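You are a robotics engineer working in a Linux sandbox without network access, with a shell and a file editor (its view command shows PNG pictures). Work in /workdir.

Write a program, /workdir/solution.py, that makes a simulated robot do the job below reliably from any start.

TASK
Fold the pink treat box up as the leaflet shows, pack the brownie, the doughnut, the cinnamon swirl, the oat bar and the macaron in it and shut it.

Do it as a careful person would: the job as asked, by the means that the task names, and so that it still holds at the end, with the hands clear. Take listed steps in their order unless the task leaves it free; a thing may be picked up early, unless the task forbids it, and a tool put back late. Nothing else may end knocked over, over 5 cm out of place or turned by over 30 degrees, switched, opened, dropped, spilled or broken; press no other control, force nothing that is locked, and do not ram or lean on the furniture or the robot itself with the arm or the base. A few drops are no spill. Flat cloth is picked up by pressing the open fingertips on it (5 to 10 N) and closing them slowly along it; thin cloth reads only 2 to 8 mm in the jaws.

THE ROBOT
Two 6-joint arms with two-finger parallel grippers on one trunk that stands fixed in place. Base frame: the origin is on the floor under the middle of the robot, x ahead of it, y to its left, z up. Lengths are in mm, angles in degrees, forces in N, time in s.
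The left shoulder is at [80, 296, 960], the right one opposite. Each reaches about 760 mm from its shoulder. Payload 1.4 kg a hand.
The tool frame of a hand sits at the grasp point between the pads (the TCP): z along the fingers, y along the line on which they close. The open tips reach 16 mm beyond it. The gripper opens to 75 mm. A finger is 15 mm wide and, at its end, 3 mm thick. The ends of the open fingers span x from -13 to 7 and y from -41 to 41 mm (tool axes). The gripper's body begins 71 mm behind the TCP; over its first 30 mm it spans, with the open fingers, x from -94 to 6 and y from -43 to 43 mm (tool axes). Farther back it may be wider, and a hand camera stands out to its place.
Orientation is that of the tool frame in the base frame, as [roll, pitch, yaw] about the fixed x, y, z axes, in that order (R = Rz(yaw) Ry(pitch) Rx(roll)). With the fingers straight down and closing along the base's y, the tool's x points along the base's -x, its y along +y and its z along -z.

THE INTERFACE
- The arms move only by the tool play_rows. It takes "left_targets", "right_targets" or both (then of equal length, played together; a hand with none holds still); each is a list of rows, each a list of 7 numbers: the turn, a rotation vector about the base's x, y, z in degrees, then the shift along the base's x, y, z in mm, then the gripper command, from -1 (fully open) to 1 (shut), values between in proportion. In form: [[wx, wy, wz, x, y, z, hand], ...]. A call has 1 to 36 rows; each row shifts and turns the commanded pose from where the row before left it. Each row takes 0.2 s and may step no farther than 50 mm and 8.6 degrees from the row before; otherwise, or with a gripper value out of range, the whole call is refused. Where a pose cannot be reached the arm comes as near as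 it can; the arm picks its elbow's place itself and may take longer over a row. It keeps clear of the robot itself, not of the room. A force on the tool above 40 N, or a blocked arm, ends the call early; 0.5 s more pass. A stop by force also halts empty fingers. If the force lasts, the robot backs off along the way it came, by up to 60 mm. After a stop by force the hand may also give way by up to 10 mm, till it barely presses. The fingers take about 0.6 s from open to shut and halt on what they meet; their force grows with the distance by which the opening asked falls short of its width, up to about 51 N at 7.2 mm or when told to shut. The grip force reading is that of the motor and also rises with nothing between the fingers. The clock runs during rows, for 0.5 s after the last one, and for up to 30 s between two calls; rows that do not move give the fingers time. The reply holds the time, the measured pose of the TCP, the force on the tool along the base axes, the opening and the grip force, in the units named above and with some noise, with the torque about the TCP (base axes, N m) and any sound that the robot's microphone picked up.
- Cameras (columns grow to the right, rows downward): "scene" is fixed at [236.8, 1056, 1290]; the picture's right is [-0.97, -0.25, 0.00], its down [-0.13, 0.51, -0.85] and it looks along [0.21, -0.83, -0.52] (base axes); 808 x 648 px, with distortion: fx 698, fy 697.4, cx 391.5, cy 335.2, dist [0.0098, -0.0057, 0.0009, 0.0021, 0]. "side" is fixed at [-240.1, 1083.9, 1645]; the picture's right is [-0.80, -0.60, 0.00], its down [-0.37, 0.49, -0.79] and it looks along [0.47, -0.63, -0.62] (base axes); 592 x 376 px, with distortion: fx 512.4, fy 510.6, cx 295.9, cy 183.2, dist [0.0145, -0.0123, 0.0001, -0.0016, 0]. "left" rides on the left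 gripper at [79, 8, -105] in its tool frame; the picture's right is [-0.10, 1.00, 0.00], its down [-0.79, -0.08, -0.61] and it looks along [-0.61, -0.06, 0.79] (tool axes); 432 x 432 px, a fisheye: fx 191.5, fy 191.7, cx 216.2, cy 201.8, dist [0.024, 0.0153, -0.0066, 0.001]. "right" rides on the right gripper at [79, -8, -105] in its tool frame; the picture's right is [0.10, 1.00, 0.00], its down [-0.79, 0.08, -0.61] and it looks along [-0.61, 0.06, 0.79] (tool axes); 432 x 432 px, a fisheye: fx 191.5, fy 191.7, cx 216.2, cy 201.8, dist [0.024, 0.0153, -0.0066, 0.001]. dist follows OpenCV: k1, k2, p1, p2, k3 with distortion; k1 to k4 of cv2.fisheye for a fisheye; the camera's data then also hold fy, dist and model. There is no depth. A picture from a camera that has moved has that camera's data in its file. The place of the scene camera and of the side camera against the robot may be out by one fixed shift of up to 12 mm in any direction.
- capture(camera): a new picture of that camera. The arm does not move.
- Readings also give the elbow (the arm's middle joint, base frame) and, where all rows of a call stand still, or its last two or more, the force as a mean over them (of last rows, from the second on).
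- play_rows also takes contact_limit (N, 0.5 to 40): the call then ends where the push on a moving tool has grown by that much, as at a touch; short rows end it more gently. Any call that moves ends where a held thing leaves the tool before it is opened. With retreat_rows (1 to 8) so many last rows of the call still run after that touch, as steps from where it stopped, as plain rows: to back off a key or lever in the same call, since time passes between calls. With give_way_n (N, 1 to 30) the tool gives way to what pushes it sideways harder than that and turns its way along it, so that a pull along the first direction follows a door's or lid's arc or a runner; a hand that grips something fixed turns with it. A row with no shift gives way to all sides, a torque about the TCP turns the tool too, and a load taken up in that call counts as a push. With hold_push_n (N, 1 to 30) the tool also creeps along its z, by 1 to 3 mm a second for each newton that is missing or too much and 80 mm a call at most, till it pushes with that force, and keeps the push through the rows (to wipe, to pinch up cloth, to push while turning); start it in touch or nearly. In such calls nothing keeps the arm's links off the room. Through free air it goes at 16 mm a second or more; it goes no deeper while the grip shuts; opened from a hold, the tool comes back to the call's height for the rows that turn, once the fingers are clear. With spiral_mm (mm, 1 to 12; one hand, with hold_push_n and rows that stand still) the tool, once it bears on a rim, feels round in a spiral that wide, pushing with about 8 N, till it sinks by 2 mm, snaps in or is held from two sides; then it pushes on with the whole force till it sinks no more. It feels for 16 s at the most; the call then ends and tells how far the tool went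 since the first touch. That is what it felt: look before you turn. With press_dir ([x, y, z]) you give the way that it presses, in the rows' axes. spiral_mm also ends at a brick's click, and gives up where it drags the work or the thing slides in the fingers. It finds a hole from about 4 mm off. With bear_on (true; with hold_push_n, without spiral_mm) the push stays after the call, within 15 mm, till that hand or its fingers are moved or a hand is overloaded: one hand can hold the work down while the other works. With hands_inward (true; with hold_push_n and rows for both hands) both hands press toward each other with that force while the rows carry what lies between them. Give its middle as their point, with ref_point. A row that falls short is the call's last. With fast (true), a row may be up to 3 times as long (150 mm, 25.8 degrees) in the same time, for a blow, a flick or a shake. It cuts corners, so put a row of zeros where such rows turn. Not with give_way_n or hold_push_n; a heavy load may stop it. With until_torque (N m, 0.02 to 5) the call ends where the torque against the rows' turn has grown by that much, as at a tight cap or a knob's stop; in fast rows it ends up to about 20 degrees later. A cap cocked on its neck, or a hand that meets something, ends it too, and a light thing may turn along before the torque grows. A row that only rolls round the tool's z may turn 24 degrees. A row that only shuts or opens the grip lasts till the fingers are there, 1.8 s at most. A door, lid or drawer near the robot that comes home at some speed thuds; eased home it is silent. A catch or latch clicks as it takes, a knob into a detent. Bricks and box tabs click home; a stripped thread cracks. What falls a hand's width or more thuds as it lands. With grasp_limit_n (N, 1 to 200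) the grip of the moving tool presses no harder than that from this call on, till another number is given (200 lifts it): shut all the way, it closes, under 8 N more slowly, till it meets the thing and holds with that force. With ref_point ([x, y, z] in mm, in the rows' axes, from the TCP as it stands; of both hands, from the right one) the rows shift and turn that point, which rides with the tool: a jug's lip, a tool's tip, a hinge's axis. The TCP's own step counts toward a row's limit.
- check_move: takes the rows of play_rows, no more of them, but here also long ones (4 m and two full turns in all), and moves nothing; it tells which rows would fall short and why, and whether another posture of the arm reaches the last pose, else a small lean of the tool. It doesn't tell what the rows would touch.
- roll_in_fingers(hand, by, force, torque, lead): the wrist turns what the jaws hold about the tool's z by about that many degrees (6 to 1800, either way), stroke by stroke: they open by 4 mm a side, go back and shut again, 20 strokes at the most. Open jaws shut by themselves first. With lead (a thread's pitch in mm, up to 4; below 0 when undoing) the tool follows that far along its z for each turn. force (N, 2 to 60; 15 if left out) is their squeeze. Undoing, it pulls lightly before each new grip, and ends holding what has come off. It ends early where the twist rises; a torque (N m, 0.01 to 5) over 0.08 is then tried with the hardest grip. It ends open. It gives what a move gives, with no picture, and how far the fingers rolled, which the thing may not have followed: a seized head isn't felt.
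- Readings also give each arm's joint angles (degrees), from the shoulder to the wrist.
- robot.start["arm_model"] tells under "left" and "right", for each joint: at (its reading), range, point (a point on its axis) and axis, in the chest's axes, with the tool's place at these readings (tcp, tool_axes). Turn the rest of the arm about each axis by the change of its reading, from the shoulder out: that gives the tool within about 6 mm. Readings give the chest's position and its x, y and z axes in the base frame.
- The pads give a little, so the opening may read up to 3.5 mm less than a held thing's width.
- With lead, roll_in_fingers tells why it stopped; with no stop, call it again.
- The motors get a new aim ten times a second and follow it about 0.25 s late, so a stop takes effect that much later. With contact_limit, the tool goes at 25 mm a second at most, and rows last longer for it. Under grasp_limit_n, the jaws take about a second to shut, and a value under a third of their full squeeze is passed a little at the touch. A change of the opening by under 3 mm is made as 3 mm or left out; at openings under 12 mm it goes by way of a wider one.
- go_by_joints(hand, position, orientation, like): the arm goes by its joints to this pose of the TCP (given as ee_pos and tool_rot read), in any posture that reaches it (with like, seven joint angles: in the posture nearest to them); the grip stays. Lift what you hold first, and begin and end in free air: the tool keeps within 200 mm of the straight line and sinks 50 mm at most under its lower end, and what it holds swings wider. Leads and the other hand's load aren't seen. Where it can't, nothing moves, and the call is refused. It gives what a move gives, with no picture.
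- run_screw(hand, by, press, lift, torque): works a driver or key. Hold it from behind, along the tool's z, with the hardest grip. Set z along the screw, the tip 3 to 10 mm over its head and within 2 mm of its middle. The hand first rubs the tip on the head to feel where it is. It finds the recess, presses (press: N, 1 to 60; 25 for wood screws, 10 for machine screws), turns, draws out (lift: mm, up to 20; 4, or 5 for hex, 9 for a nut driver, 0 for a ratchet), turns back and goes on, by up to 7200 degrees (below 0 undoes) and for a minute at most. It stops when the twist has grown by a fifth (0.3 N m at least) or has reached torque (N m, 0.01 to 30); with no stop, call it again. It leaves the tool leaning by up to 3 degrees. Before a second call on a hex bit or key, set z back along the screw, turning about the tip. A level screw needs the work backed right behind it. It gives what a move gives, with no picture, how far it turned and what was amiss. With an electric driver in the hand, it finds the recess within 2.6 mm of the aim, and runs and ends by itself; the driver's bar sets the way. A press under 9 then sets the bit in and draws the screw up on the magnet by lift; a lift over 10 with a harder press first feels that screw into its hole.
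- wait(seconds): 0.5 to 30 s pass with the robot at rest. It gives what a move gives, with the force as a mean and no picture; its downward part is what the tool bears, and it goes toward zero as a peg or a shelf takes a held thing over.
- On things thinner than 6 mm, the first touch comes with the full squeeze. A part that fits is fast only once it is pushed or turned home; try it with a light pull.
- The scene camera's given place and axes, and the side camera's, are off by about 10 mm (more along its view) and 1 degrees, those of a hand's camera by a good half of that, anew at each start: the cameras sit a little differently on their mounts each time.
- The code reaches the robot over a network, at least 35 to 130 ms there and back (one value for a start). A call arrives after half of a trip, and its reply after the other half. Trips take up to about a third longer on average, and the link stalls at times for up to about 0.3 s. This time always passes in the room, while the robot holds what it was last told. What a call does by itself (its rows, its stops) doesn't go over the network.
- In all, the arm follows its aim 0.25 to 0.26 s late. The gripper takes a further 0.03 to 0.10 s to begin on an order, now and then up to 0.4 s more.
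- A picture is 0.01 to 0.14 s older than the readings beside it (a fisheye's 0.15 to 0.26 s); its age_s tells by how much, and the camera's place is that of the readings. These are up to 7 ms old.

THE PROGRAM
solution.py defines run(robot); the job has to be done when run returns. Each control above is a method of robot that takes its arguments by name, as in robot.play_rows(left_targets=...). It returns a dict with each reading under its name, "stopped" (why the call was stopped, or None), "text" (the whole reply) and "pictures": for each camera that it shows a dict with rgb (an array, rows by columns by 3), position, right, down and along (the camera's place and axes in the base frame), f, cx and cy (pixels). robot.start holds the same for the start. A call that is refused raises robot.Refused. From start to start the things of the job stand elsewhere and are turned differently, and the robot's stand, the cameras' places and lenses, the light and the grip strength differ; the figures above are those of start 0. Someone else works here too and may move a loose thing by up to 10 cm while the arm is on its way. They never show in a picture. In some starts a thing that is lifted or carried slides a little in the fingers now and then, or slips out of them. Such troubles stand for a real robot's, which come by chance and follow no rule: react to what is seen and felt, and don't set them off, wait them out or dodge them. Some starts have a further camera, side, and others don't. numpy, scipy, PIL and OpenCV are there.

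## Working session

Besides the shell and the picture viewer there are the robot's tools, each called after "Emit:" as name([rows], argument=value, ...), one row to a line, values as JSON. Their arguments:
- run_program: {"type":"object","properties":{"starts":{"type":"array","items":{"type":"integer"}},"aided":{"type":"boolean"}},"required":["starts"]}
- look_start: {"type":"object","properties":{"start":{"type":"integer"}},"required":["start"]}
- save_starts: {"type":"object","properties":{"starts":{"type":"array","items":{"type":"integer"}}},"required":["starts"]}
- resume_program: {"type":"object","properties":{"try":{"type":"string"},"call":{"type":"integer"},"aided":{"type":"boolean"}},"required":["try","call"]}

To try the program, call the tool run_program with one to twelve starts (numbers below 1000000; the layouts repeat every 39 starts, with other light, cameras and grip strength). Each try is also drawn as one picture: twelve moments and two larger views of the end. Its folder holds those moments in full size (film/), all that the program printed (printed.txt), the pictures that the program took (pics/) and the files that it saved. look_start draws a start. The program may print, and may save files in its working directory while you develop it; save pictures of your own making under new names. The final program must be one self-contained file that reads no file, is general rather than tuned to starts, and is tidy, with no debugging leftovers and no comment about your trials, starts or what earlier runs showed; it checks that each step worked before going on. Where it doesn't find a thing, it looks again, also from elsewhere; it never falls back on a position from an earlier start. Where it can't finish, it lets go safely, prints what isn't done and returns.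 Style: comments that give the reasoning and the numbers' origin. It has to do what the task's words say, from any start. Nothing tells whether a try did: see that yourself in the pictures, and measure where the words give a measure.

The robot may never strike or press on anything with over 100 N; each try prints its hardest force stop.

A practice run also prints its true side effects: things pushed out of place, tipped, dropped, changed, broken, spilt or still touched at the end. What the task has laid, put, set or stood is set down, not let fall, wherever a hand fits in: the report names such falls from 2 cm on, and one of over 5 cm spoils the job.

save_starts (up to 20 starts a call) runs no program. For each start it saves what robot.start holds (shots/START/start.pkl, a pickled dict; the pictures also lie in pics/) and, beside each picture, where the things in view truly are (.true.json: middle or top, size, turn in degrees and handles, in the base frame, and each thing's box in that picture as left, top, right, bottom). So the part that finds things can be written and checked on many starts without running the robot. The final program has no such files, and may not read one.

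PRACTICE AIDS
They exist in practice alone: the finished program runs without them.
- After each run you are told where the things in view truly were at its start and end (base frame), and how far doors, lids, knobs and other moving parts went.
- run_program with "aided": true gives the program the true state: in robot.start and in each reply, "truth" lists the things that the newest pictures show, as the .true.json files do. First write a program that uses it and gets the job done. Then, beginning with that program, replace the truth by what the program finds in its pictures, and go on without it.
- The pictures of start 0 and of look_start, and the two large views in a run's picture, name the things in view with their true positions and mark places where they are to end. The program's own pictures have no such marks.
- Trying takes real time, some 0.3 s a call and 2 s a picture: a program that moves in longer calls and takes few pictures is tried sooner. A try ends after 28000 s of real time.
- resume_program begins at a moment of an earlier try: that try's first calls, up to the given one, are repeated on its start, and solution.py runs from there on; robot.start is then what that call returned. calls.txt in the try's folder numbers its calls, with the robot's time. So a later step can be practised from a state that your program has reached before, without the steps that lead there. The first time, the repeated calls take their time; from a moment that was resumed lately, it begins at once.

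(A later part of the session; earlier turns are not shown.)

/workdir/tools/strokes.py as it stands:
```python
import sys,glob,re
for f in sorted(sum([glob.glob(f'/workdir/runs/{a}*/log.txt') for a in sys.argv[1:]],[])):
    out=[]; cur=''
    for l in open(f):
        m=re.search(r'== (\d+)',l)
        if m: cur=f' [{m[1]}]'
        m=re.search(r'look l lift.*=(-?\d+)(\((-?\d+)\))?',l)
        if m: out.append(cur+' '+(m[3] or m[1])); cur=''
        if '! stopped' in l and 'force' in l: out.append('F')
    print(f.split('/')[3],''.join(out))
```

Emit:
run_program(starts=[28,0,15,16,14,38,9,18], aided=true)

```text
start 28: the program ran to its end; ended at 1279 s after 730 calls; force stops 0; side effects: none; picture: runs/094_start28/film.png
truly, at the start (base frame, mm): pink treat box middle [431.0, 120.0, 741.0], turned -28.0 degrees; brownie middle [613.0, -231.0, 766.0], turned 119.0 degrees; pink treat box inside top [432.0, 121.0, 743.0], turned -28.0 degrees; doughnut middle [537.0, -267.0, 763.0], turned 115.0 degrees; cinnamon swirl middle [460.0, -304.0, 763.0], turned 155.0 degrees; oat bar middle [548.0, -148.0, 763.0], turned -158.0 degrees; macaron middle [440.0, -199.0, 764.0], turned 115.0 degrees; pink treat box left front ear middle [273.0, 85.0, 741.0], turned to -0.0 degrees (shut 90.0, open 0.0); pink treat box front wall middle [381.0, 26.0, 741.0], turned to -0.0 degrees (shut 90.0, open 0.0); pink treat box left side middle [322.0, 178.0, 741.0], turned to 0.0 degrees (shut 90.0, open 0.0); pink treat box wall top middle [367.0, 0.0, 741.0], turned to -0.0 degrees (shut 90.0, open 0.0); pink treat box inner wall middle [353.0, -26.0, 741.0], turned to -0.0 degrees (shut 90.0, open 0.0); serving board middle [515.0, -217.0, 746.0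], turned 115.0 degrees; pink treat box left back ear middle [372.0, 270.0, 741.0], turned to 0.0 degrees (shut 90.0, open 0.0); pink treat box back wall middle [481.0, 213.0, 741.0], turned to -0.0 degrees (shut 90.0, open 0.0); pink treat box right front ear middle [490.0, -31.0, 741.0], turned to -0.0 degrees (shut 90.0, open 0.0)
truly, at the end (base frame, mm): pink treat box middle [386.0, 106.0, 741.0], turned 1.0 degrees; brownie middle [341.0, 92.0, 757.0], turned -179.0 degrees; pink treat box inside top [386.0, 108.0, 743.0], turned 1.0 degrees; doughnut middle [332.0, 147.0, 754.0], turned 117.0 degrees; cinnamon swirl middle [440.0, 147.0, 754.0], turned 170.0 degrees; oat bar middle [420.0, 88.0, 754.0], turned 180.0 degrees; macaron middle [386.0, 152.0, 755.0], turned 116.0 degrees; pink treat box lid flap middle [383.0, 364.0, 859.0], turned to 56.7 degrees (shut 90.0, open 0.0); pink treat box left lid wing middle [294.0, 289.0, 821.0], turned to 95.0 degrees (shut 90.0, open 0.0); pink treat box lid middle [384.0, 297.0, 802.0], turned to -0.1 degrees (shut 90.0, open 0.0); pink treat box right lid wing middle [473.0, 291.0, 821.0], turned to 98.4 degrees (shut 90.0, open 0.0); pink treat box back wall middle [385.0, 209.0, 754.0], turned to 28.4 degrees (shut 90.0, open 0.0); pink treat box left back ear middle [318.0, 182.0, 768.0], turned to 87.9 degrees (shut 90.0, open 0.0); pink treat box right back ear middle [452.0, 183.0, 768.0], turned to 87.8 degrees (shut 90.0, open 0.0); serving board middle [515.0, -217.0, 746.0], turned 115.0 degrees; pink treat box left side middle [289.0, 105.0, 768.0], turned to 89.5 degrees (shut 90.0, open 0.0)
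truly, parts that move: pink treat box left front ear turns from 90 (shut) to 0 (open) degrees: -0 at the start, -0.1 to 152.2 on the way, 89.6 at the end; pink treat box front wall turns from 90 (shut) to 0 (open) degrees: -0 at the start, -0.1 to 91.8 on the way, 89.5 at the end; pink treat box left side turns from 90 (shut) to 0 (open) degrees: 0 at the start, 0 to 134.1 on the way, 89.5 at the end; pink treat box wall top turns from 90 (shut) to 0 (open) degrees: -0 at the start, -0 to 93.6 on the way, 89.1 at the end; pink treat box inner wall turns from 90 (shut) to 0 (open) degrees: -0 at the start, -0 to 122.9 on the way, 90.1 at the end; pink treat box left back ear turns from 90 (shut) to 0 (open) degrees: 0 at the start, -0.2 to 153.8 on the way, 87.9 at the end; pink treat box back wall turns from 90 (shut) to 0 (open) degrees: -0 at the start, -0.9 to 68.1 on the way, 28.4 at the end; pink treat box right front ear turns from 90 (shut) to 0 (open) degrees: -0 at the start, -0.6 to 154.4 on the way, 89.6 at the end
lock the front wall: the tabs have not clicked
shut the lid: the box does not look as it should
shut the lid: the box does not look as it should
shut the lid: the box does not look as it should
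shut the lid: the box does not look as it should

start 0: the program ran to its end; ended at 1097 s after 607 calls; force stops 0; side effects: none; picture: runs/094_start0/film.png
truly, at the start (base frame, mm): pink treat box middle [440.0, 357.0, 741.0], turned -30.0 degrees; brownie middle [532.0, -56.0, 766.0], turned 117.0 degrees; pink treat box inside top [441.0, 358.0, 743.0], turned -30.0 degrees; doughnut middle [455.0, -90.0, 763.0], turned 113.0 degrees; cinnamon swirl middle [376.0, -123.0, 763.0], turned 153.0 degrees; oat bar middle [471.0, 29.0, 763.0], turned -160.0 degrees; macaron middle [361.0, -18.0, 764.0], turned 113.0 degrees; pink treat box inner wall middle [358.0, 213.0, 741.0], turned to -0.0 degrees (shut 90.0, open 0.0); pink treat box wall top middle [373.0, 239.0, 741.0], turned to -0.0 degrees (shut 90.0, open 0.0); pink treat box front wall middle [387.0, 265.0, 741.0], turned to -0.0 degrees (shut 90.0, open 0.0); pink treat box left front ear middle [281.0, 327.0, 741.0], turned to -0.0 degrees (shut 90.0, open 0.0); pink treat box right front ear middle [495.0, 204.0, 741.0], turned to -0.0 degrees (shut 90.0, open 0.0); pink treat box left side middle [333.0, 418.0, 741.0], turned to 0.0 degrees (shut 90.0, open 0.0); pink treat box right side middle [547.0, 296.0, 741.0], turned to 0.0 degrees (shut 90.0, open 0.0); pink treat box back wall middle [493.0, 449.0, 741.0], turned to -0.0 degrees (shut 90.0, open 0.0); pink treat box left back ear middle [385.0, 509.0, 741.0], turned to 0.0 degrees (shut 90.0, open 0.0)
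truly, at the end (base frame, mm): pink treat box middle [390.0, 168.0, 741.0], turned -2.0 degrees; brownie middle [345.0, 137.0, 757.0], turned 179.0 degrees; pink treat box inside top [390.0, 170.0, 743.0], turned -2.0 degrees; doughnut middle [341.0, 189.0, 754.0], turned 172.0 degrees; cinnamon swirl middle [441.0, 210.0, 754.0], turned 167.0 degrees; oat bar middle [420.0, 146.0, 754.0], turned 179.0 degrees; macaron middle [392.0, 212.0, 755.0], turned -159.0 degrees; pink treat box left back ear middle [325.0, 246.0, 768.0], turned to 89.5 degrees (shut 90.0, open 0.0); pink treat box back wall middle [393.0, 248.0, 768.0], turned to 87.7 degrees (shut 90.0, open 0.0); pink treat box right back ear middle [460.0, 242.0, 768.0], turned to 89.5 degrees (shut 90.0, open 0.0); pink treat box lid middle [391.0, 175.0, 793.0], turned to 93.4 degrees (shut 90.0, open 0.0); pink treat box left lid wing middle [301.0, 175.0, 773.0], turned to 96.9 degrees (shut 90.0, open 0.0); pink treat box left side middle [294.0, 171.0, 768.0], turned to 89.5 degrees (shut 90.0, open 0.0); pink treat box right lid wing middle [480.0, 170.0, 773.0], turned to 97.9 degrees (shut 90.0, open 0.0); pink treat box right side middle [487.0, 165.0, 768.0], turned to 89.9 degrees (shut 90.0, open 0.0); pink treat box wall top middle [388.0, 92.0, 795.0], turned to 87.4 degrees (shut 90.0, open 0.0)
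truly, parts that move: pink treat box inner wall turns from 90 (shut) to 0 (open) degrees: -0 at the start, -0 to 123.8 on the way, 91.8 at the end; pink treat box wall top turns from 90 (shut) to 0 (open) degrees: -0 at the start, -0.1 to 90 on the way, 87.4 at the end; pink treat box front wall turns from 90 (shut) to 0 (open) degrees: -0 at the start, -0.1 to 90.8 on the way, 89.5 at the end; pink treat box left front ear turns from 90 (shut) to 0 (open) degrees: -0 at the start, -0 to 152 on the way, 89.6 at the end; pink treat box right front ear turns from 90 (shut) to 0 (open) degrees: -0 at the start, -0.5 to 152.5 on the way, 89.6 at the end; pink treat box left side turns from 90 (shut) to 0 (open) degrees: 0 at the start, 0 to 134.2 on the way, 89.5 at the end; pink treat box right side turns from 90 (shut) to 0 (open) degrees: 0 at the start, 0 to 134.5 on the way, 89.9 at the end; pink treat box back wall turns from 90 (shut) to 0 (open) degrees: -0 at the start, -0.6 to 90.5 on the way, 87.7 at the end

start 15: the program ran to its end; ended at 761 s after 434 calls; force stops 2, the hardest at 40 N; side effects: none; picture: runs/094_start15/film.png
truly, at the start (base frame, mm): pink treat box middle [401.0, 345.0, 741.0], turned 36.0 degrees; brownie middle [370.0, -119.0, 766.0], turned 13.0 degrees; pink treat box inside top [400.0, 346.0, 743.0], turned 36.0 degrees; doughnut middle [357.0, -35.0, 763.0], turned 9.0 degrees; cinnamon swirl middle [343.0, 49.0, 763.0], turned 49.0 degrees; oat bar middle [468.0, -80.0, 763.0], turned 96.0 degrees; macaron middle [449.0, 39.0, 764.0], turned 9.0 degrees; pink treat box left side middle [302.0, 272.0, 741.0], turned to 0.0 degrees (shut 90.0, open 0.0); pink treat box left back ear middle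 [240.0, 356.0, 741.0], turned to 0.0 degrees (shut 90.0, open 0.0); pink treat box left front ear middle [364.0, 187.0, 741.0], turned to -0.0 degrees (shut 90.0, open 0.0); pink treat box back wall middle [338.0, 430.0, 741.0], turned to -0.0 degrees (shut 90.0, open 0.0); pink treat box front wall middle [464.0, 260.0, 741.0], turned to -0.0 degrees (shut 90.0, open 0.0); pink treat box left lid wing middle [186.0, 447.0, 741.0], turned to 0.0 degrees (shut 90.0, open 0.0); pink treat box wall top middle [482.0, 235.0, 741.0], turned to -0.0 degrees (shut 90.0, open 0.0); pink treat box inner wall middle [499.0, 212.0, 741.0], turned to -0.0 degrees (shut 90.0, open 0.0); pink treat box lid middle [279.0, 511.0, 741.0], turned to -0.0 degrees (shut 90.0, open 0.0)
truly, at the end (base frame, mm): pink treat box middle [371.0, 206.0, 742.0], turned 1.0 degrees; brownie middle [370.0, -119.0, 766.0], turned 13.0 degrees; pink treat box inside top [371.0, 208.0, 743.0], turned 1.0 degrees; doughnut middle [357.0, -35.0, 763.0], turned 9.0 degrees; cinnamon swirl middle [343.0, 49.0, 763.0], turned 49.0 degrees; oat bar middle [468.0, -80.0, 763.0], turned 96.0 degrees; macaron middle [449.0, 39.0, 764.0], turned 9.0 degrees; pink treat box lid middle [368.0, 412.0, 741.0], turned to -0.0 degrees (shut 90.0, open 0.0); pink treat box left lid wing middle [256.0, 414.0, 742.0], turned to 0.2 degrees (shut 90.0, open 0.0); pink treat box lid flap middle [366.0, 508.0, 742.0], turned to 0.0 degrees (shut 90.0, open 0.0); pink treat box left back ear middle [294.0, 282.0, 775.0], turned to 87.6 degrees (shut 90.0, open 0.0); pink treat box back wall middle [369.0, 312.0, 742.0], turned to -0.0 degrees (shut 90.0, open 0.0); pink treat box right back ear middle [444.0, 291.0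, 773.0], turned to 75.1 degrees (shut 90.0, open 0.0); pink treat box right lid wing middle [480.0, 417.0, 742.0], turned to 0.5 degrees (shut 90.0, open 0.0); pink treat box left side middle [267.0, 205.0, 767.0], turned to 74.4 degrees (shut 90.0, open 0.0); pink treat box right side middle [473.0, 208.0, 768.0], turned to 78.9 degrees (shut 90.0, open 0.0)
truly, parts that move: pink treat box left side turns from 90 (shut) to 0 (open) degrees: 0 at the start, 0 to 134.7 on the way, 74.4 at the end; pink treat box left back ear turns from 90 (shut) to 0 (open) degrees: 0 at the start, -1.1 to 153.5 on the way, 87.6 at the end; pink treat box left front ear turns from 90 (shut) to 0 (open) degrees: -0 at the start, -0.7 to 153.8 on the way, 88.5 at the end; pink treat box back wall turns from 90 (shut) to 0 (open) degrees: -0 at the start, -0.6 to 0.4 on the way, -0 at the end; pink treat box front wall turns from 90 (shut) to 0 (open) degrees: -0 at the start, -0.1 to 99.5 on the way, 56.9 at the end; pink treat box left lid wing turns from 90 (shut) to 0 (open) degrees: 0 at the start, 0 to 0.2 on the way, 0.2 at the end; pink treat box wall top turns from 90 (shut) to 0 (open) degrees: -0 at the start, -8.5 to 17.7 on the way, 5.2 at the end; pink treat box inner wall turns from 90 (shut) to 0 (open) degrees: -0 at the start, -0 to 130.2 on the way, 77.1 at the end
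lock the front wall: right arm: row 3 (row 3: the arm would meet the robot's body; short by 3.0 mm and 0.0 degrees)
lock the front wall: the double wall is not between the fingers
lock the front wall: the inner wall does not go down
lock the front wall: right arm: row 1 (row 1: the arm would meet the robot's body; short by 7.0 mm and 2.0 degrees)

start 16: the program ran to its end; ended at 1176 s after 638 calls; force stops 3, the hardest at 52 N; side effects: none; picture: runs/094_start16/film.png
truly, at the start (base frame, mm): pink treat box middle [436.0, 225.0, 741.0], turned 3.0 degrees; brownie middle [577.0, -244.0, 766.0], turned 16.0 degrees; pink treat box inside top [436.0, 226.0, 743.0], turned 3.0 degrees; doughnut middle [559.0, -161.0, 763.0], turned 12.0 degrees; cinnamon swirl middle [541.0, -78.0, 763.0], turned 52.0 degrees; oat bar middle [673.0, -199.0, 763.0], turned 99.0 degrees; macaron middle [647.0, -82.0, 764.0], turned 12.0 degrees; pink treat box left front ear middle [319.0, 113.0, 741.0], turned to -0.0 degrees (shut 90.0, open 0.0); pink treat box left side middle [313.0, 218.0, 741.0], turned to -0.0 degrees (shut 90.0, open 0.0); pink treat box front wall middle [442.0, 119.0, 741.0], turned to -0.0 degrees (shut 90.0, open 0.0); pink treat box wall top middle [443.0, 89.0, 741.0], turned to -0.0 degrees (shut 90.0, open 0.0); pink treat box inner wall middle [445.0, 60.0, 741.0], turned to -0.0 degrees (shut 90.0, open 0.0); pink treat box left back ear middle [308.0, 323.0, 741.0], turned to 0.0 degrees (shut 90.0, open 0.0); pink treat box back wall middle [431.0, 330.0, 741.0], turned to -0.0 degrees (shut 90.0, open 0.0); pink treat box right front ear middle [565.0, 126.0, 741.0], turned to -0.0 degrees (shut 90.0, open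 0.0); pink treat box right side middle [559.0, 231.0, 741.0], turned to 0.0 degrees (shut 90.0, open 0.0)
truly, at the end (base frame, mm): pink treat box middle [401.0, 128.0, 741.0], turned -2.0 degrees; brownie middle [356.0, 111.0, 757.0], turned 87.0 degrees; doughnut middle [351.0, 175.0, 754.0], turned 11.0 degrees; cinnamon swirl middle [456.0, 167.0, 754.0], turned 65.0 degrees; oat bar middle [434.0, 106.0, 754.0], turned -2.0 degrees; macaron middle [402.0, 175.0, 755.0], turned 157.0 degrees; pink treat box left back ear middle [337.0, 207.0, 768.0], turned to 89.5 degrees (shut 90.0, open 0.0); pink treat box back wall middle [405.0, 208.0, 768.0], turned to 87.7 degrees (shut 90.0, open 0.0); pink treat box right back ear middle [471.0, 201.0, 768.0], turned to 89.5 degrees (shut 90.0, open 0.0); pink treat box lid middle [402.0, 135.0, 794.0], turned to 92.7 degrees (shut 90.0, open 0.0); pink treat box left lid wing middle [311.0, 136.0, 774.0], turned to 95.7 degrees (shut 90.0, open 0.0); pink treat box left side middle [304.0, 132.0, 768.0], turned to 89.3 degrees (shut 90.0, open 0.0); pink treat box right lid wing middle [490.0, 128.0, 774.0], turned to 99.5 degrees (shut 90.0, open 0.0); pink treat box right side middle [497.0, 124.0, 768.0], turned to 90.4 degrees (shut 90.0, open 0.0); pink treat box wall top middle [398.0, 52.0, 795.0], turned to 88.0 degrees (shut 90.0, open 0.0); pink treat box lid flap middle [398.0, 60.0, 771.0], turned to 87.1 degrees (shut 90.0, open 0.0)
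truly, parts that move: pink treat box left front ear turns from 90 (shut) to 0 (open) degrees: -0 at the start, -0.6 to 153.5 on the way, 89.6 at the end; pink treat box left side turns from 90 (shut) to 0 (open) degrees: -0 at the start, -0.2 to 134.5 on the way, 89.3 at the end; pink treat box front wall turns from 90 (shut) to 0 (open) degrees: -0 at the start, -0.1 to 90.7 on the way, 89.5 at the end; pink treat box wall top turns from 90 (shut) to 0 (open) degrees: -0 at the start, -0.1 to 89.8 on the way, 88 at the end; pink treat box inner wall turns from 90 (shut) to 0 (open) degrees: -0 at the start, -0 to 125.6 on the way, 91.3 at the end; pink treat box left back ear turns from 90 (shut) to 0 (open) degrees: 0 at the start, -0.6 to 153.7 on the way, 89.5 at the end; pink treat box back wall turns from 90 (shut) to 0 (open) degrees: -0 at the start, -0.5 to 90.5 on the way, 87.7 at the end; pink treat box right front ear turns from 90 (shut) to 0 (open) degrees: -0 at the start, -0.9 to 152.7 on the way, 89.6 at the end
fold the left side: left arm: stopped in row 10 (left hand): the force on the tool passed its limit at 48 N (the readings are from after the stop); the commanded pose is now the measured one

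start 14: the program ran to its end; ended at 1644 s after 857 calls; force stops 1, the hardest at 44 N; side effects: none; picture: runs/094_start14/film.png
truly, at the start (base frame, mm): pink treat box middle [338.0, 264.0, 741.0], turned -8.0 degrees; brownie middle [413.0, -172.0, 766.0], turned 81.0 degrees; pink treat box inside top [338.0, 265.0, 743.0], turned -8.0 degrees; doughnut middle [331.0, -152.0, 763.0], turned 77.0 degrees; cinnamon swirl middle [248.0, -132.0, 763.0], turned 117.0 degrees; oat bar middle [414.0, -66.0, 763.0], turned 164.0 degrees; macaron middle [298.0, -38.0, 764.0], turned 77.0 degrees; serving board middle [345.0, -99.0, 746.0], turned 77.0 degrees; pink treat box wall top middle [319.0, 129.0, 741.0], turned to -0.0 degrees (shut 90.0, open 0.0); pink treat box inner wall middle [315.0, 100.0, 741.0], turned to -0.0 degrees (shut 90.0, open 0.0); pink treat box front wall middle [323.0, 159.0, 741.0], turned to -0.0 degrees (shut 90.0, open 0.0); pink treat box left front ear middle [201.0, 177.0, 741.0], turned to -0.0 degrees (shut 90.0, open 0.0); pink treat box right front ear middle [445.0, 143.0, 741.0], turned to -0.0 degrees (shut 90.0, open 0.0); pink treat box left side middle [216.0, 281.0, 741.0], turned to 0.0 degrees (shut 90.0, open 0.0); pink treat box right side middle [460.0, 247.0, 741.0], turned to 0.0 degrees (shut 90.0, open 0.0); box leaflet middle [621.0, 137.0, 873.0], turned -88.0 degrees
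truly, at the end (base frame, mm): pink treat box middle [381.0, 119.0, 741.0], turned -2.0 degrees; pink treat box back wall middle [384.0, 199.0, 768.0], turned to 87.9 degrees (shut 90.0, open 0.0); serving board middle [345.0, -99.0, 746.0], turned 77.0 degrees; pink treat box lid middle [381.0, 126.0, 791.0], turned to 94.5 degrees (shut 90.0, open 0.0); pink treat box left lid wing middle [291.0, 127.0, 771.0], turned to 96.0 degrees (shut 90.0, open 0.0); pink treat box left side middle [284.0, 123.0, 768.0], turned to 89.7 degrees (shut 90.0, open 0.0); pink treat box right lid wing middle [470.0, 120.0, 771.0], turned to 98.8 degrees (shut 90.0, open 0.0); pink treat box right side middle [477.0, 115.0, 768.0], turned to 89.7 degrees (shut 90.0, open 0.0); pink treat box wall top middle [378.0, 43.0, 795.0], turned to 85.9 degrees (shut 90.0, open 0.0); pink treat box inner wall middle [378.0, 47.0, 769.0], turned to 93.3 degrees (shut 90.0, open 0.0); box leaflet middle [622.0, 137.0, 873.0], turned -88.0 degrees
truly, parts that move: pink treat box wall top turns from 90 (shut) to 0 (open) degrees: -0 at the start, -6.4 to 89.1 on the way, 85.9 at the end; pink treat box inner wall turns from 90 (shut) to 0 (open) degrees: -0 at the start, -0 to 130.2 on the way, 93.3 at the end; pink treat box front wall turns from 90 (shut) to 0 (open) degrees: -0 at the start, -0.1 to 98.3 on the way, 89.5 at the end; pink treat box left front ear turns from 90 (shut) to 0 (open) degrees: -0 at the start, -0.5 to 152.8 on the way, 89.6 at the end; pink treat box right front ear turns from 90 (shut) to 0 (open) degrees: -0 at the start, -0.9 to 153.7 on the way, 89.6 at the end; pink treat box left side turns from 90 (shut) to 0 (open) degrees: 0 at the start, 0 to 134.6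 on the way, 89.7 at the end; pink treat box right side turns from 90 (shut) to 0 (open) degrees: 0 at the start, 0 to 134.9 on the way, 89.7 at the end; pink treat box back wall turns from 90 (shut) to 0 (open) degrees: -0 at the start, -1.4 to 90.5 on the way, 87.9 at the end
lock the front wall: left arm: row 4 (row 4: the arm would meet the other arm; short by 6.0 mm and 2.0 degrees)
lock the front wall: the box does not stay in its place
lock the front wall: left arm: row 5 (row 5: the arm would meet the other arm; short by 10.0 mm and 2.0 degrees)
shut the lid: the lid stands at only 34 degrees
shut the lid: the lid stands at only 38 degrees
shut the lid: the lid stands at only 39 degrees
shut the lid: the lid stands at only 37 degrees

start 38: the program ran to its end; ended at 1141 s after 642 calls; force stops 2, the hardest at 52 N; side effects: none; picture: runs/094_start38/film.png
truly, at the start (base frame, mm): pink treat box middle [504.0, 83.0, 741.0], turned 2.0 degrees; brownie middle [360.0, -181.0, 766.0], turned -97.0 degrees; pink treat box inside top [504.0, 85.0, 743.0], turned 2.0 degrees; doughnut middle [443.0, -197.0, 763.0], turned -101.0 degrees; cinnamon swirl middle [527.0, -214.0, 763.0], turned -61.0 degrees; oat bar middle [363.0, -287.0, 763.0], turned -14.0 degrees; macaron middle [481.0, -310.0, 764.0], turned -101.0 degrees; pink treat box left side middle [381.0, 78.0, 741.0], turned to 0.0 degrees (shut 90.0, open 0.0); pink treat box left front ear middle [386.0, -27.0, 741.0], turned to -0.0 degrees (shut 90.0, open 0.0); pink treat box left back ear middle [378.0, 183.0, 741.0], turned to 0.0 degrees (shut 90.0, open 0.0); serving board middle [431.0, -251.0, 746.0], turned -101.0 degrees; pink treat box front wall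 middle [508.0, -23.0, 741.0], turned to -0.0 degrees (shut 90.0, open 0.0); pink treat box back wall middle [500.0, 189.0, 741.0], turned to -0.0 degrees (shut 90.0, open 0.0); pink treat box wall top middle [510.0, -53.0, 741.0], turned to -0.0 degrees (shut 90.0, open 0.0); pink treat box left lid wing middle [384.0, 288.0, 741.0], turned to 0.0 degrees (shut 90.0, open 0.0); pink treat box inner wall middle [511.0, -82.0, 741.0], turned to -0.0 degrees (shut 90.0, open 0.0)
truly, at the end (base frame, mm): pink treat box middle [385.0, 119.0, 741.0], turned -3.0 degrees; brownie middle [338.0, 98.0, 757.0], turned -92.0 degrees; pink treat box inside top [385.0, 121.0, 743.0], turned -3.0 degrees; doughnut middle [333.0, 163.0, 754.0], turned 48.0 degrees; cinnamon swirl middle [446.0, 155.0, 754.0], turned -50.0 degrees; oat bar middle [418.0, 93.0, 754.0], turned -3.0 degrees; macaron middle [388.0, 162.0, 755.0], turned -30.0 degrees; serving board middle [431.0, -251.0, 746.0], turned -101.0 degrees; pink treat box left back ear middle [321.0, 198.0, 768.0], turned to 89.5 degrees (shut 90.0, open 0.0); pink treat box back wall middle [388.0, 199.0, 768.0], turned to 87.7 degrees (shut 90.0, open 0.0); pink treat box right back ear middle [456.0, 192.0, 768.0], turned to 89.5 degrees (shut 90.0, open 0.0); pink treat box lid middle [385.0, 126.0, 794.0], turned to 92.7 degrees (shut 90.0, open 0.0); pink treat box left lid wing middle [295.0, 127.0, 774.0], turned to 94.8 degrees (shut 90.0, open 0.0); pink treat box left side middle [288.0, 124.0, 768.0], turned to 89.3 degrees (shut 90.0, open 0.0); pink treat box right lid wing middle [474.0, 119.0, 774.0], turned to 97.3 degrees (shut 90.0, open 0.0); pink treat box right side middle [481.0, 115.0, 768.0],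 turned to 89.3 degrees (shut 90.0, open 0.0)
truly, parts that move: pink treat box left side turns from 90 (shut) to 0 (open) degrees: 0 at the start, 0 to 134.9 on the way, 89.3 at the end; pink treat box left front ear turns from 90 (shut) to 0 (open) degrees: -0 at the start, -0.8 to 153.8 on the way, 89.6 at the end; pink treat box left back ear turns from 90 (shut) to 0 (open) degrees: 0 at the start, -0.9 to 154.1 on the way, 89.5 at the end; pink treat box front wall turns from 90 (shut) to 0 (open) degrees: -0 at the start, -0.1 to 90.8 on the way, 89.5 at the end; pink treat box back wall turns from 90 (shut) to 0 (open) degrees: -0 at the start, -0.6 to 90.5 on the way, 87.7 at the end; pink treat box wall top turns from 90 (shut) to 0 (open) degrees: -0 at the start, -0.1 to 89.4 on the way, 87.6 at the end; pink treat box left lid wing turns from 90 (shut) to 0 (open) degrees: 0 at the start, 0 to 160.9 on the way, 94.8 at the end; pink treat box inner wall turns from 90 (shut) to 0 (open) degrees: -0 at the start, -0 to 124.2 on the way, 91.6 at the end
fold the right side: the right side is not between the fingers

start 9: the program ran to its end; ended at 377 s after 266 calls; force stops 5, the hardest at 51 N; side effects: treat box is still touched; treat box left side is still touched; picture: runs/094_start9/film.png
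truly, at the start (base frame, mm): pink treat box middle [522.0, 224.0, 741.0], turned -35.0 degrees; brownie middle [401.0, -80.0, 766.0], turned -85.0 degrees; pink treat box inside top [523.0, 225.0, 743.0], turned -35.0 degrees; doughnut middle [486.0, -79.0, 763.0], turned -89.0 degrees; cinnamon swirl middle [571.0, -78.0, 763.0], turned -49.0 degrees; oat bar middle [426.0, -183.0, 763.0], turned -2.0 degrees; macaron middle [546.0, -181.0, 764.0], turned -89.0 degrees; pink treat box left front ear middle [361.0, 207.0, 741.0], turned to -0.0 degrees (shut 90.0, open 0.0); pink treat box inner wall middle [428.0, 88.0, 741.0], turned to -0.0 degrees (shut 90.0, open 0.0); pink treat box wall top middle [445.0, 112.0, 741.0], turned to -0.0 degrees (shut 90.0, open 0.0); pink treat box front wall middle [462.0, 136.0, 741.0], turned to -0.0 degrees (shut 90.0, open 0.0); pink treat box left side middle [420.0, 293.0, 741.0], turned to 0.0 degrees (shut 90.0, open 0.0); pink treat box right front ear middle [563.0, 67.0, 741.0], turned to -0.0 degrees (shut 90.0, open 0.0); serving board middle [485.0, -134.0, 746.0], turned -89.0 degrees; pink treat box left back ear middle [480.0, 380.0, 741.0], turned to 0.0 degrees (shut 90.0, open 0.0); pink treat box right side middle [623.0, 154.0, 741.0], turned to 0.0 degrees (shut 90.0, open 0.0)
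truly, at the end (base frame, mm): pink treat box middle [498.0, 183.0, 741.0], turned -2.0 degrees; brownie middle [401.0, -80.0, 766.0], turned -85.0 degrees; pink treat box inside top [498.0, 185.0, 743.0], turned -2.0 degrees; doughnut middle [486.0, -79.0, 763.0], turned -89.0 degrees; cinnamon swirl middle [571.0, -78.0, 763.0], turned -49.0 degrees; oat bar middle [426.0, -183.0, 763.0], turned -2.0 degrees; macaron middle [546.0, -181.0, 764.0], turned -89.0 degrees; pink treat box left side middle [399.0, 187.0, 768.0], turned to 85.9 degrees (shut 90.0, open 0.0); pink treat box left back ear middle [403.0, 292.0, 768.0], turned to -0.9 degrees (shut 90.0, open 0.0); pink treat box left front ear middle [395.0, 82.0, 768.0], turned to -0.8 degrees (shut 90.0, open 0.0); pink treat box back wall middle [502.0, 289.0, 741.0], turned to 0.0 degrees (shut 90.0, open 0.0); pink treat box front wall middle [494.0, 78.0, 741.0], turned to -0.0 degrees (shut 90.0, open 0.0); pink treat box wall top middle [492.0, 48.0, 741.0], turned to 0.0 degrees (shut 90.0, open 0.0); pink treat box right side middle [599.0, 179.0, 768.0], turned to 79.0 degrees (shut 90.0, open 0.0); pink treat box inner wall middle [491.0, 18.0, 742.0], turned to 0.0 degrees (shut 90.0, open 0.0); pink treat box right back ear middle [604.0, 284.0, 767.0], turned to -1.2 degrees (shut 90.0, open 0.0)
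truly, parts that move: pink treat box left front ear turns from 90 (shut) to 0 (open) degrees: -0 at the start, -0.8 to -0 on the way, -0.8 at the end; pink treat box inner wall turns from 90 (shut) to 0 (open) degrees: -0 at the start, -0 to -0 on the way, 0 at the end; pink treat box wall top turns from 90 (shut) to 0 (open) degrees: -0 at the start, -0 to -0 on the way, 0 at the end; pink treat box front wall turns from 90 (shut) to 0 (open) degrees: -0 at the start, -0 to 0.4 on the way, -0 at the end; pink treat box left side turns from 90 (shut) to 0 (open) degrees: 0 at the start, -0.6 to 124.2 on the way, 85.9 at the end; pink treat box right front ear turns from 90 (shut) to 0 (open) degrees: -0 at the start, -2.2 to -0 on the way, -1.2 at the end; pink treat box left back ear turns from 90 (shut) to 0 (open) degrees: 0 at the start, -0.9 to 0 on the way, -0.9 at the end; pink treat box right side turns from 90 (shut) to 0 (open) degrees: 0 at the start, 0 to 136.1 on the way, 79 at the end
fold the left side: the left side is not between the fingers
fold the left side: left arm: stopped in row 12 (left hand): the force on the tool passed its limit at 51 N (the readings are from after the stop); the commanded pose is now the measured one
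left arm: row 1 (row 1: joint 4 at its end (1 is at the shoulder); short by 21.0 mm and 5.0 degrees)
fold the left side: left arm: row 1 (row 1: joint 4 at its end (1 is at the shoulder); short by 8.0 mm and 5.0 degrees)
left arm: row 1 (row 1: joint 4 at its end (1 is at the shoulder); short by 21.0 mm and 5.0 degrees)
fold the left side: left arm: row 1 (row 1: joint 4 at its end (1 is at the shoulder); short by 8.0 mm and 5.0 degrees)
left arm: row 1 (row 1: joint 4 at its end (1 is at the shoulder); short by 21.0 mm and 5.0 degrees)

start 18: the program ran to its end; ended at 1296 s after 724 calls; force stops 3, the hardest at 60 N; side effects: macaron on the floor; macaron was dropped, not set down; picture: runs/094_start18/film.png
truly, at the start (base frame, mm): pink treat box middle [505.0, 288.0, 741.0], turned 33.0 degrees; brownie middle [454.0, 19.0, 766.0], turned -87.0 degrees; pink treat box inside top [505.0, 289.0, 743.0], turned 33.0 degrees; doughnut middle [539.0, 17.0, 763.0], turned -91.0 degrees; cinnamon swirl middle [624.0, 15.0, 763.0], turned -51.0 degrees; oat bar middle [475.0, -85.0, 763.0], turned -4.0 degrees; macaron middle [595.0, -87.0, 764.0], turned -91.0 degrees; pink treat box left side middle [403.0, 220.0, 741.0], turned to 0.0 degrees (shut 90.0, open 0.0); pink treat box left back ear middle [345.0, 308.0, 741.0], turned to 0.0 degrees (shut 90.0, open 0.0); pink treat box left front ear middle [461.0, 132.0, 741.0], turned to -0.0 degrees (shut 90.0, open 0.0); pink treat box left lid wing middle [296.0, 401.0, 741.0], turned to 0.0 degrees (shut 90.0, open 0.0); pink treat box back wall middle [447.0, 376.0, 741.0], turned to -0.0 degrees (shut 90.0, open 0.0); pink treat box front wall middle [564.0, 199.0, 741.0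], turned to -0.0 degrees (shut 90.0, open 0.0); pink treat box wall top middle [580.0, 174.0, 741.0], turned to -0.0 degrees (shut 90.0, open 0.0); pink treat box inner wall middle [596.0, 150.0, 741.0], turned to -0.0 degrees (shut 90.0, open 0.0); pink treat box lid middle [392.0, 460.0, 741.0], turned to -0.0 degrees (shut 90.0, open 0.0)
truly, at the end (base frame, mm): pink treat box middle [401.0, 159.0, 741.0], turned -8.0 degrees; brownie middle [354.0, 144.0, 757.0], turned 81.0 degrees; pink treat box inside top [401.0, 160.0, 743.0], turned -8.0 degrees; doughnut middle [350.0, 208.0, 754.0], turned 49.0 degrees; cinnamon swirl middle [460.0, 190.0, 754.0], turned 93.0 degrees; oat bar middle [431.0, 132.0, 754.0], turned -8.0 degrees; macaron middle [-17.0, -3553.0, 22.0], turned -92.0 degrees; pink treat box left lid wing middle [339.0, 359.0, 815.0], turned to 94.0 degrees (shut 90.0, open 0.0); pink treat box lid flap middle [440.0, 425.0, 847.0], turned to 46.5 degrees (shut 90.0, open 0.0); pink treat box lid middle [429.0, 351.0, 795.0], turned to -0.9 degrees (shut 90.0, open 0.0); pink treat box right lid wing middle [517.0, 333.0, 815.0], turned to 97.9 degrees (shut 90.0, open 0.0); pink treat box left back ear middle [345.0, 245.0, 769.0], turned to 87.7 degrees (shut 90.0, open 0.0); pink treat box back wall middle [416.0, 261.0, 753.0], turned to 25.4 degrees (shut 90.0, open 0.0); pink treat box left side middle [305.0, 173.0, 768.0], turned to 89.0 degrees (shut 90.0, open 0.0); pink treat box right back ear middle [479.0, 225.0, 768.0], turned to 88.3 degrees (shut 90.0, open 0.0); pink treat box right side middle [497.0, 145.0, 768.0], turned to 89.7 degrees (shut 90.0, open 0.0)
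truly, parts that move: pink treat box left side turns from 90 (shut) to 0 (open) degrees: 0 at the start, -0.2 to 134.9 on the way, 89 at the end; pink treat box left back ear turns from 90 (shut) to 0 (open) degrees: 0 at the start, -1.7 to 153.5 on the way, 87.7 at the end; pink treat box left front ear turns from 90 (shut) to 0 (open) degrees: -0 at the start, -0.8 to 151.9 on the way, 89.6 at the end; pink treat box left lid wing turns from 90 (shut) to 0 (open) degrees: 0 at the start, -0.1 to 159 on the way, 94 at the end; pink treat box back wall turns from 90 (shut) to 0 (open) degrees: -0 at the start, -0.8 to 67.3 on the way, 25.4 at the end; pink treat box front wall turns from 90 (shut) to 0 (open) degrees: -0 at the start, -0.1 to 92 on the way, 89.5 at the end; pink treat box wall top turns from 90 (shut) to 0 (open) degrees: -0 at the start, -0.1 to 90.5 on the way, 88 at the end; pink treat box inner wall turns from 90 (shut) to 0 (open) degrees: -0 at the start, -0 to 124.7 on the way, 91.2 at the end
fold the left side: left arm: stopped in row 11 (left hand): the force on the tool passed its limit at 60 N (the readings are from after the stop); the commanded pose is now the measured one
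left arm: row 1 (row 1: joint 4 at its end (1 is at the shoulder); short by 18.0 mm and 5.0 degrees)
pack treat 1 of 5: left arm: stopped in row 8 (left hand): the arm was blocked (hand on something outside); the commanded pose is now the measured one
pack treat 5 of 5: the macaron is not in sight
pack treat 5 of 5: the macaron is not in sight
pack treat 5 of 5: the macaron is not in sight
pack treat 5 of 5: the macaron is not in sight
```

```bash
cd /workdir; tools/lg 094 | cut -c1-230; python3 tools/strokes.py 094
```

```text
## 094_start0
1097 FINISHED
1097 DONE shut the lid RS=90 LS=90 RBE=90 LBE=90 RFE=90 LFE=90 FW=90 WT=87 IW=92 BW=88 LID=93 RW=98 LW=97 FL=86 387,164,-1 m(0,44,15/-157) c(50,44,14/169) d(-50,19,14/174) o(31,-21,14/181) b(-44,-33,17/181)
## 094_start14
533 PRINT lock the front wall: left arm: row 4 (row 4: the arm would meet the other arm; short by 6.0 mm and 2.0 degrees)
583 PRINT lock the front wall: the box does not stay in its place
667 PRINT lock the front wall: left arm: row 5 (row 5: the arm would meet the other arm; short by 10.0 mm and 2.0 degrees)
1380 PRINT shut the lid: the lid stands at only 34 degrees
1458 PRINT shut the lid: the lid stands at only 38 degrees
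1544 PRINT shut the lid: the lid stands at only 39 degrees
1638 PRINT shut the lid: the lid stands at only 37 degrees
1644 FAIL shut the lid
1304 DONE pack treat 5 of 5 RS=89 LS=89 RBE=85 LBE=87 RFE=90 LFE=90 FW=90 WT=88 IW=92 BW=27 RW=99 LW=96 FL=45 389,129,0 m(1,39,15/-134) c(50,38,14/57) d(-53,36,14/-133) o(35,-21,14/-180) b(-43,-19,17/90)
## 094_start15
512 PRINT lock the front wall: right arm: row 3 (row 3: the arm would meet the robot's body; short by 3.0 mm and 0.0 degrees)
591 PRINT lock the front wall: the double wall is not between the fingers
671 PRINT lock the front wall: the inner wall does not go down
744 PRINT lock the front wall: right arm: row 1 (row 1: the arm would meet the robot's body; short by 7.0 mm and 2.0 degrees)
761 FAIL lock the front wall
461 DONE raise the front wall RS=79 LS=79 RBE=89 LBE=88 RFE=89 LFE=89 FW=49 IW=26 385,308,-2 
## 094_start16
255 PRINT fold the left side: left arm: stopped in row 10 (left hand): the force on the tool passed its limit at 48 N (the readings are from after the
1176 FINISHED
1176 DONE shut the lid RS=90 LS=89 RBE=90 LBE=90 RFE=90 LFE=90 FW=90 WT=88 IW=91 BW=88 LID=93 RW=100 LW=96 FL=87 390,126,-2 m(-1,47,15/159) c(54,41,14/67) d(-52,45,14/13) o(34,-21,14/0) b(-44,-19,17/89)
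## 094_start18
252 PRINT fold the left side: left arm: stopped in row 11 (left hand): the force on the tool passed its limit at 60 N (the readings are from after the
259 PRINT left arm: row 1 (row 1: joint 4 at its end (1 is at the shoulder); short by 18.0 mm and 5.0 degrees)
967 PRINT pack treat 1 of 5: left arm: stopped in row 8 (left hand): the arm was blocked (hand on something outside); the commanded pose is now the me
1195 PRINT pack treat 5 of 5: the macaron is not in sight
1226 PRINT pack treat 5 of 5: the macaron is not in sight
1257 PRINT pack treat 5 of 5: the macaron is not in sight
1288 PRINT pack treat 5 of 5: the macaron is not in sight
1296 FAIL pack treat 5 of 5
1122 DONE pack treat 4 of 5 RS=90 LS=89 RBE=88 LBE=88 RFE=90 LFE=90 FW=90 WT=88 IW=91 BW=25 RW=98 LW=94 FL=46 406,159,-8 c(54,39,14/101) d(-57,41,14/57) o(33,-23,14/0) b(-44,-21,17/89)
## 094_start28
641 PRINT lock the front wall: the tabs have not clicked
1228 PRINT shut the lid: the box does not look as it should
1242 PRINT shut the lid: the box does not look as it should
1256 PRINT shut the lid: the box does not look as it should
1269 PRINT shut the lid: the box does not look as it should
1279 FAIL shut the lid
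1218 DONE pack treat 5 of 5 RS=90 LS=90 RBE=88 LBE=88 RFE=90 LFE=90 FW=90 WT=89 IW=90 BW=28 RW=98 LW=95 FL=45 388,141,-0 m(0,45,15/116) c(53,40,14/170) d(-54,41,14/116) o(33,-21,14/180) b(-45,-17,17/180)
## 094_start38
104 PRINT fold the right side: the right side is not between the fingers
1141 FINISHED
1141 DONE shut the lid RS=89 LS=89 RBE=90 LBE=90 RFE=90 LFE=90 FW=90 WT=88 IW=92 BW=88 LID=93 RW=97 LW=95 FL=87 388,121,-3 m(1,43,15/-27) c(59,39,14/-47) d(-54,41,14/51) o(34,-24,14/0) b(-46,-23,17/-89)
## 094_start9
241 PRINT fold the left side: the left side is not between the fingers
352 PRINT fold the left side: left arm: stopped in row 12 (left hand): the force on the tool passed its limit at 51 N (the readings are from after the
360 PRINT left arm: row 1 (row 1: joint 4 at its end (1 is at the shoulder); short by 21.0 mm and 5.0 degrees)
361 PRINT fold the left side: left arm: row 1 (row 1: joint 4 at its end (1 is at the shoulder); short by 8.0 mm and 5.0 degrees)
368 PRINT left arm: row 1 (row 1: joint 4 at its end (1 is at the shoulder); short by 21.0 mm and 5.0 degrees)
370 PRINT fold the left side: left arm: row 1 (row 1: joint 4 at its end (1 is at the shoulder); short by 8.0 mm and 5.0 degrees)
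376 PRINT left arm: row 1 (row 1: joint 4 at its end (1 is at the shoulder); short by 21.0 mm and 5.0 degrees)
376 FAIL fold the left side
193 DONE calibrate the right arm RS=80 392,197,-1 
094_start0  [1] 12 29 [3] 3 11 25 [4] 10 24 [11] 14 31 [12] 13 31 [13] 14 31
094_start14  [1] 14 30 [3] 1 3 12 28 [4] 8 22 [11] 14 30 [12] 0 16 35 [13] 0 13 29
094_start15  [1] 8 17 32 [3] 13 30 [4] 9 25
094_start16  [1] 14 30 [3] 0 16 30 [4] 9 24 [11] 14 30 [12] 16 32 [13] 0 20
094_start18  [1] 12 28 [3] 1 21 [4] 8 24 [11] 14 30 [12] 14 32 [13] -0 21
094_start28  [1] 10 27 [3] 14 30 [4] 7 23 [11] 13 30 [12] 14 31 [13] 14 33
094_start38  [1] 13 [3] 0 12 28 [4] 8 24 [11] 14 31 [12] 15 30 [13] 1 20
094_start9  [1] 14 31 [3] 0 0 0 1 19
```

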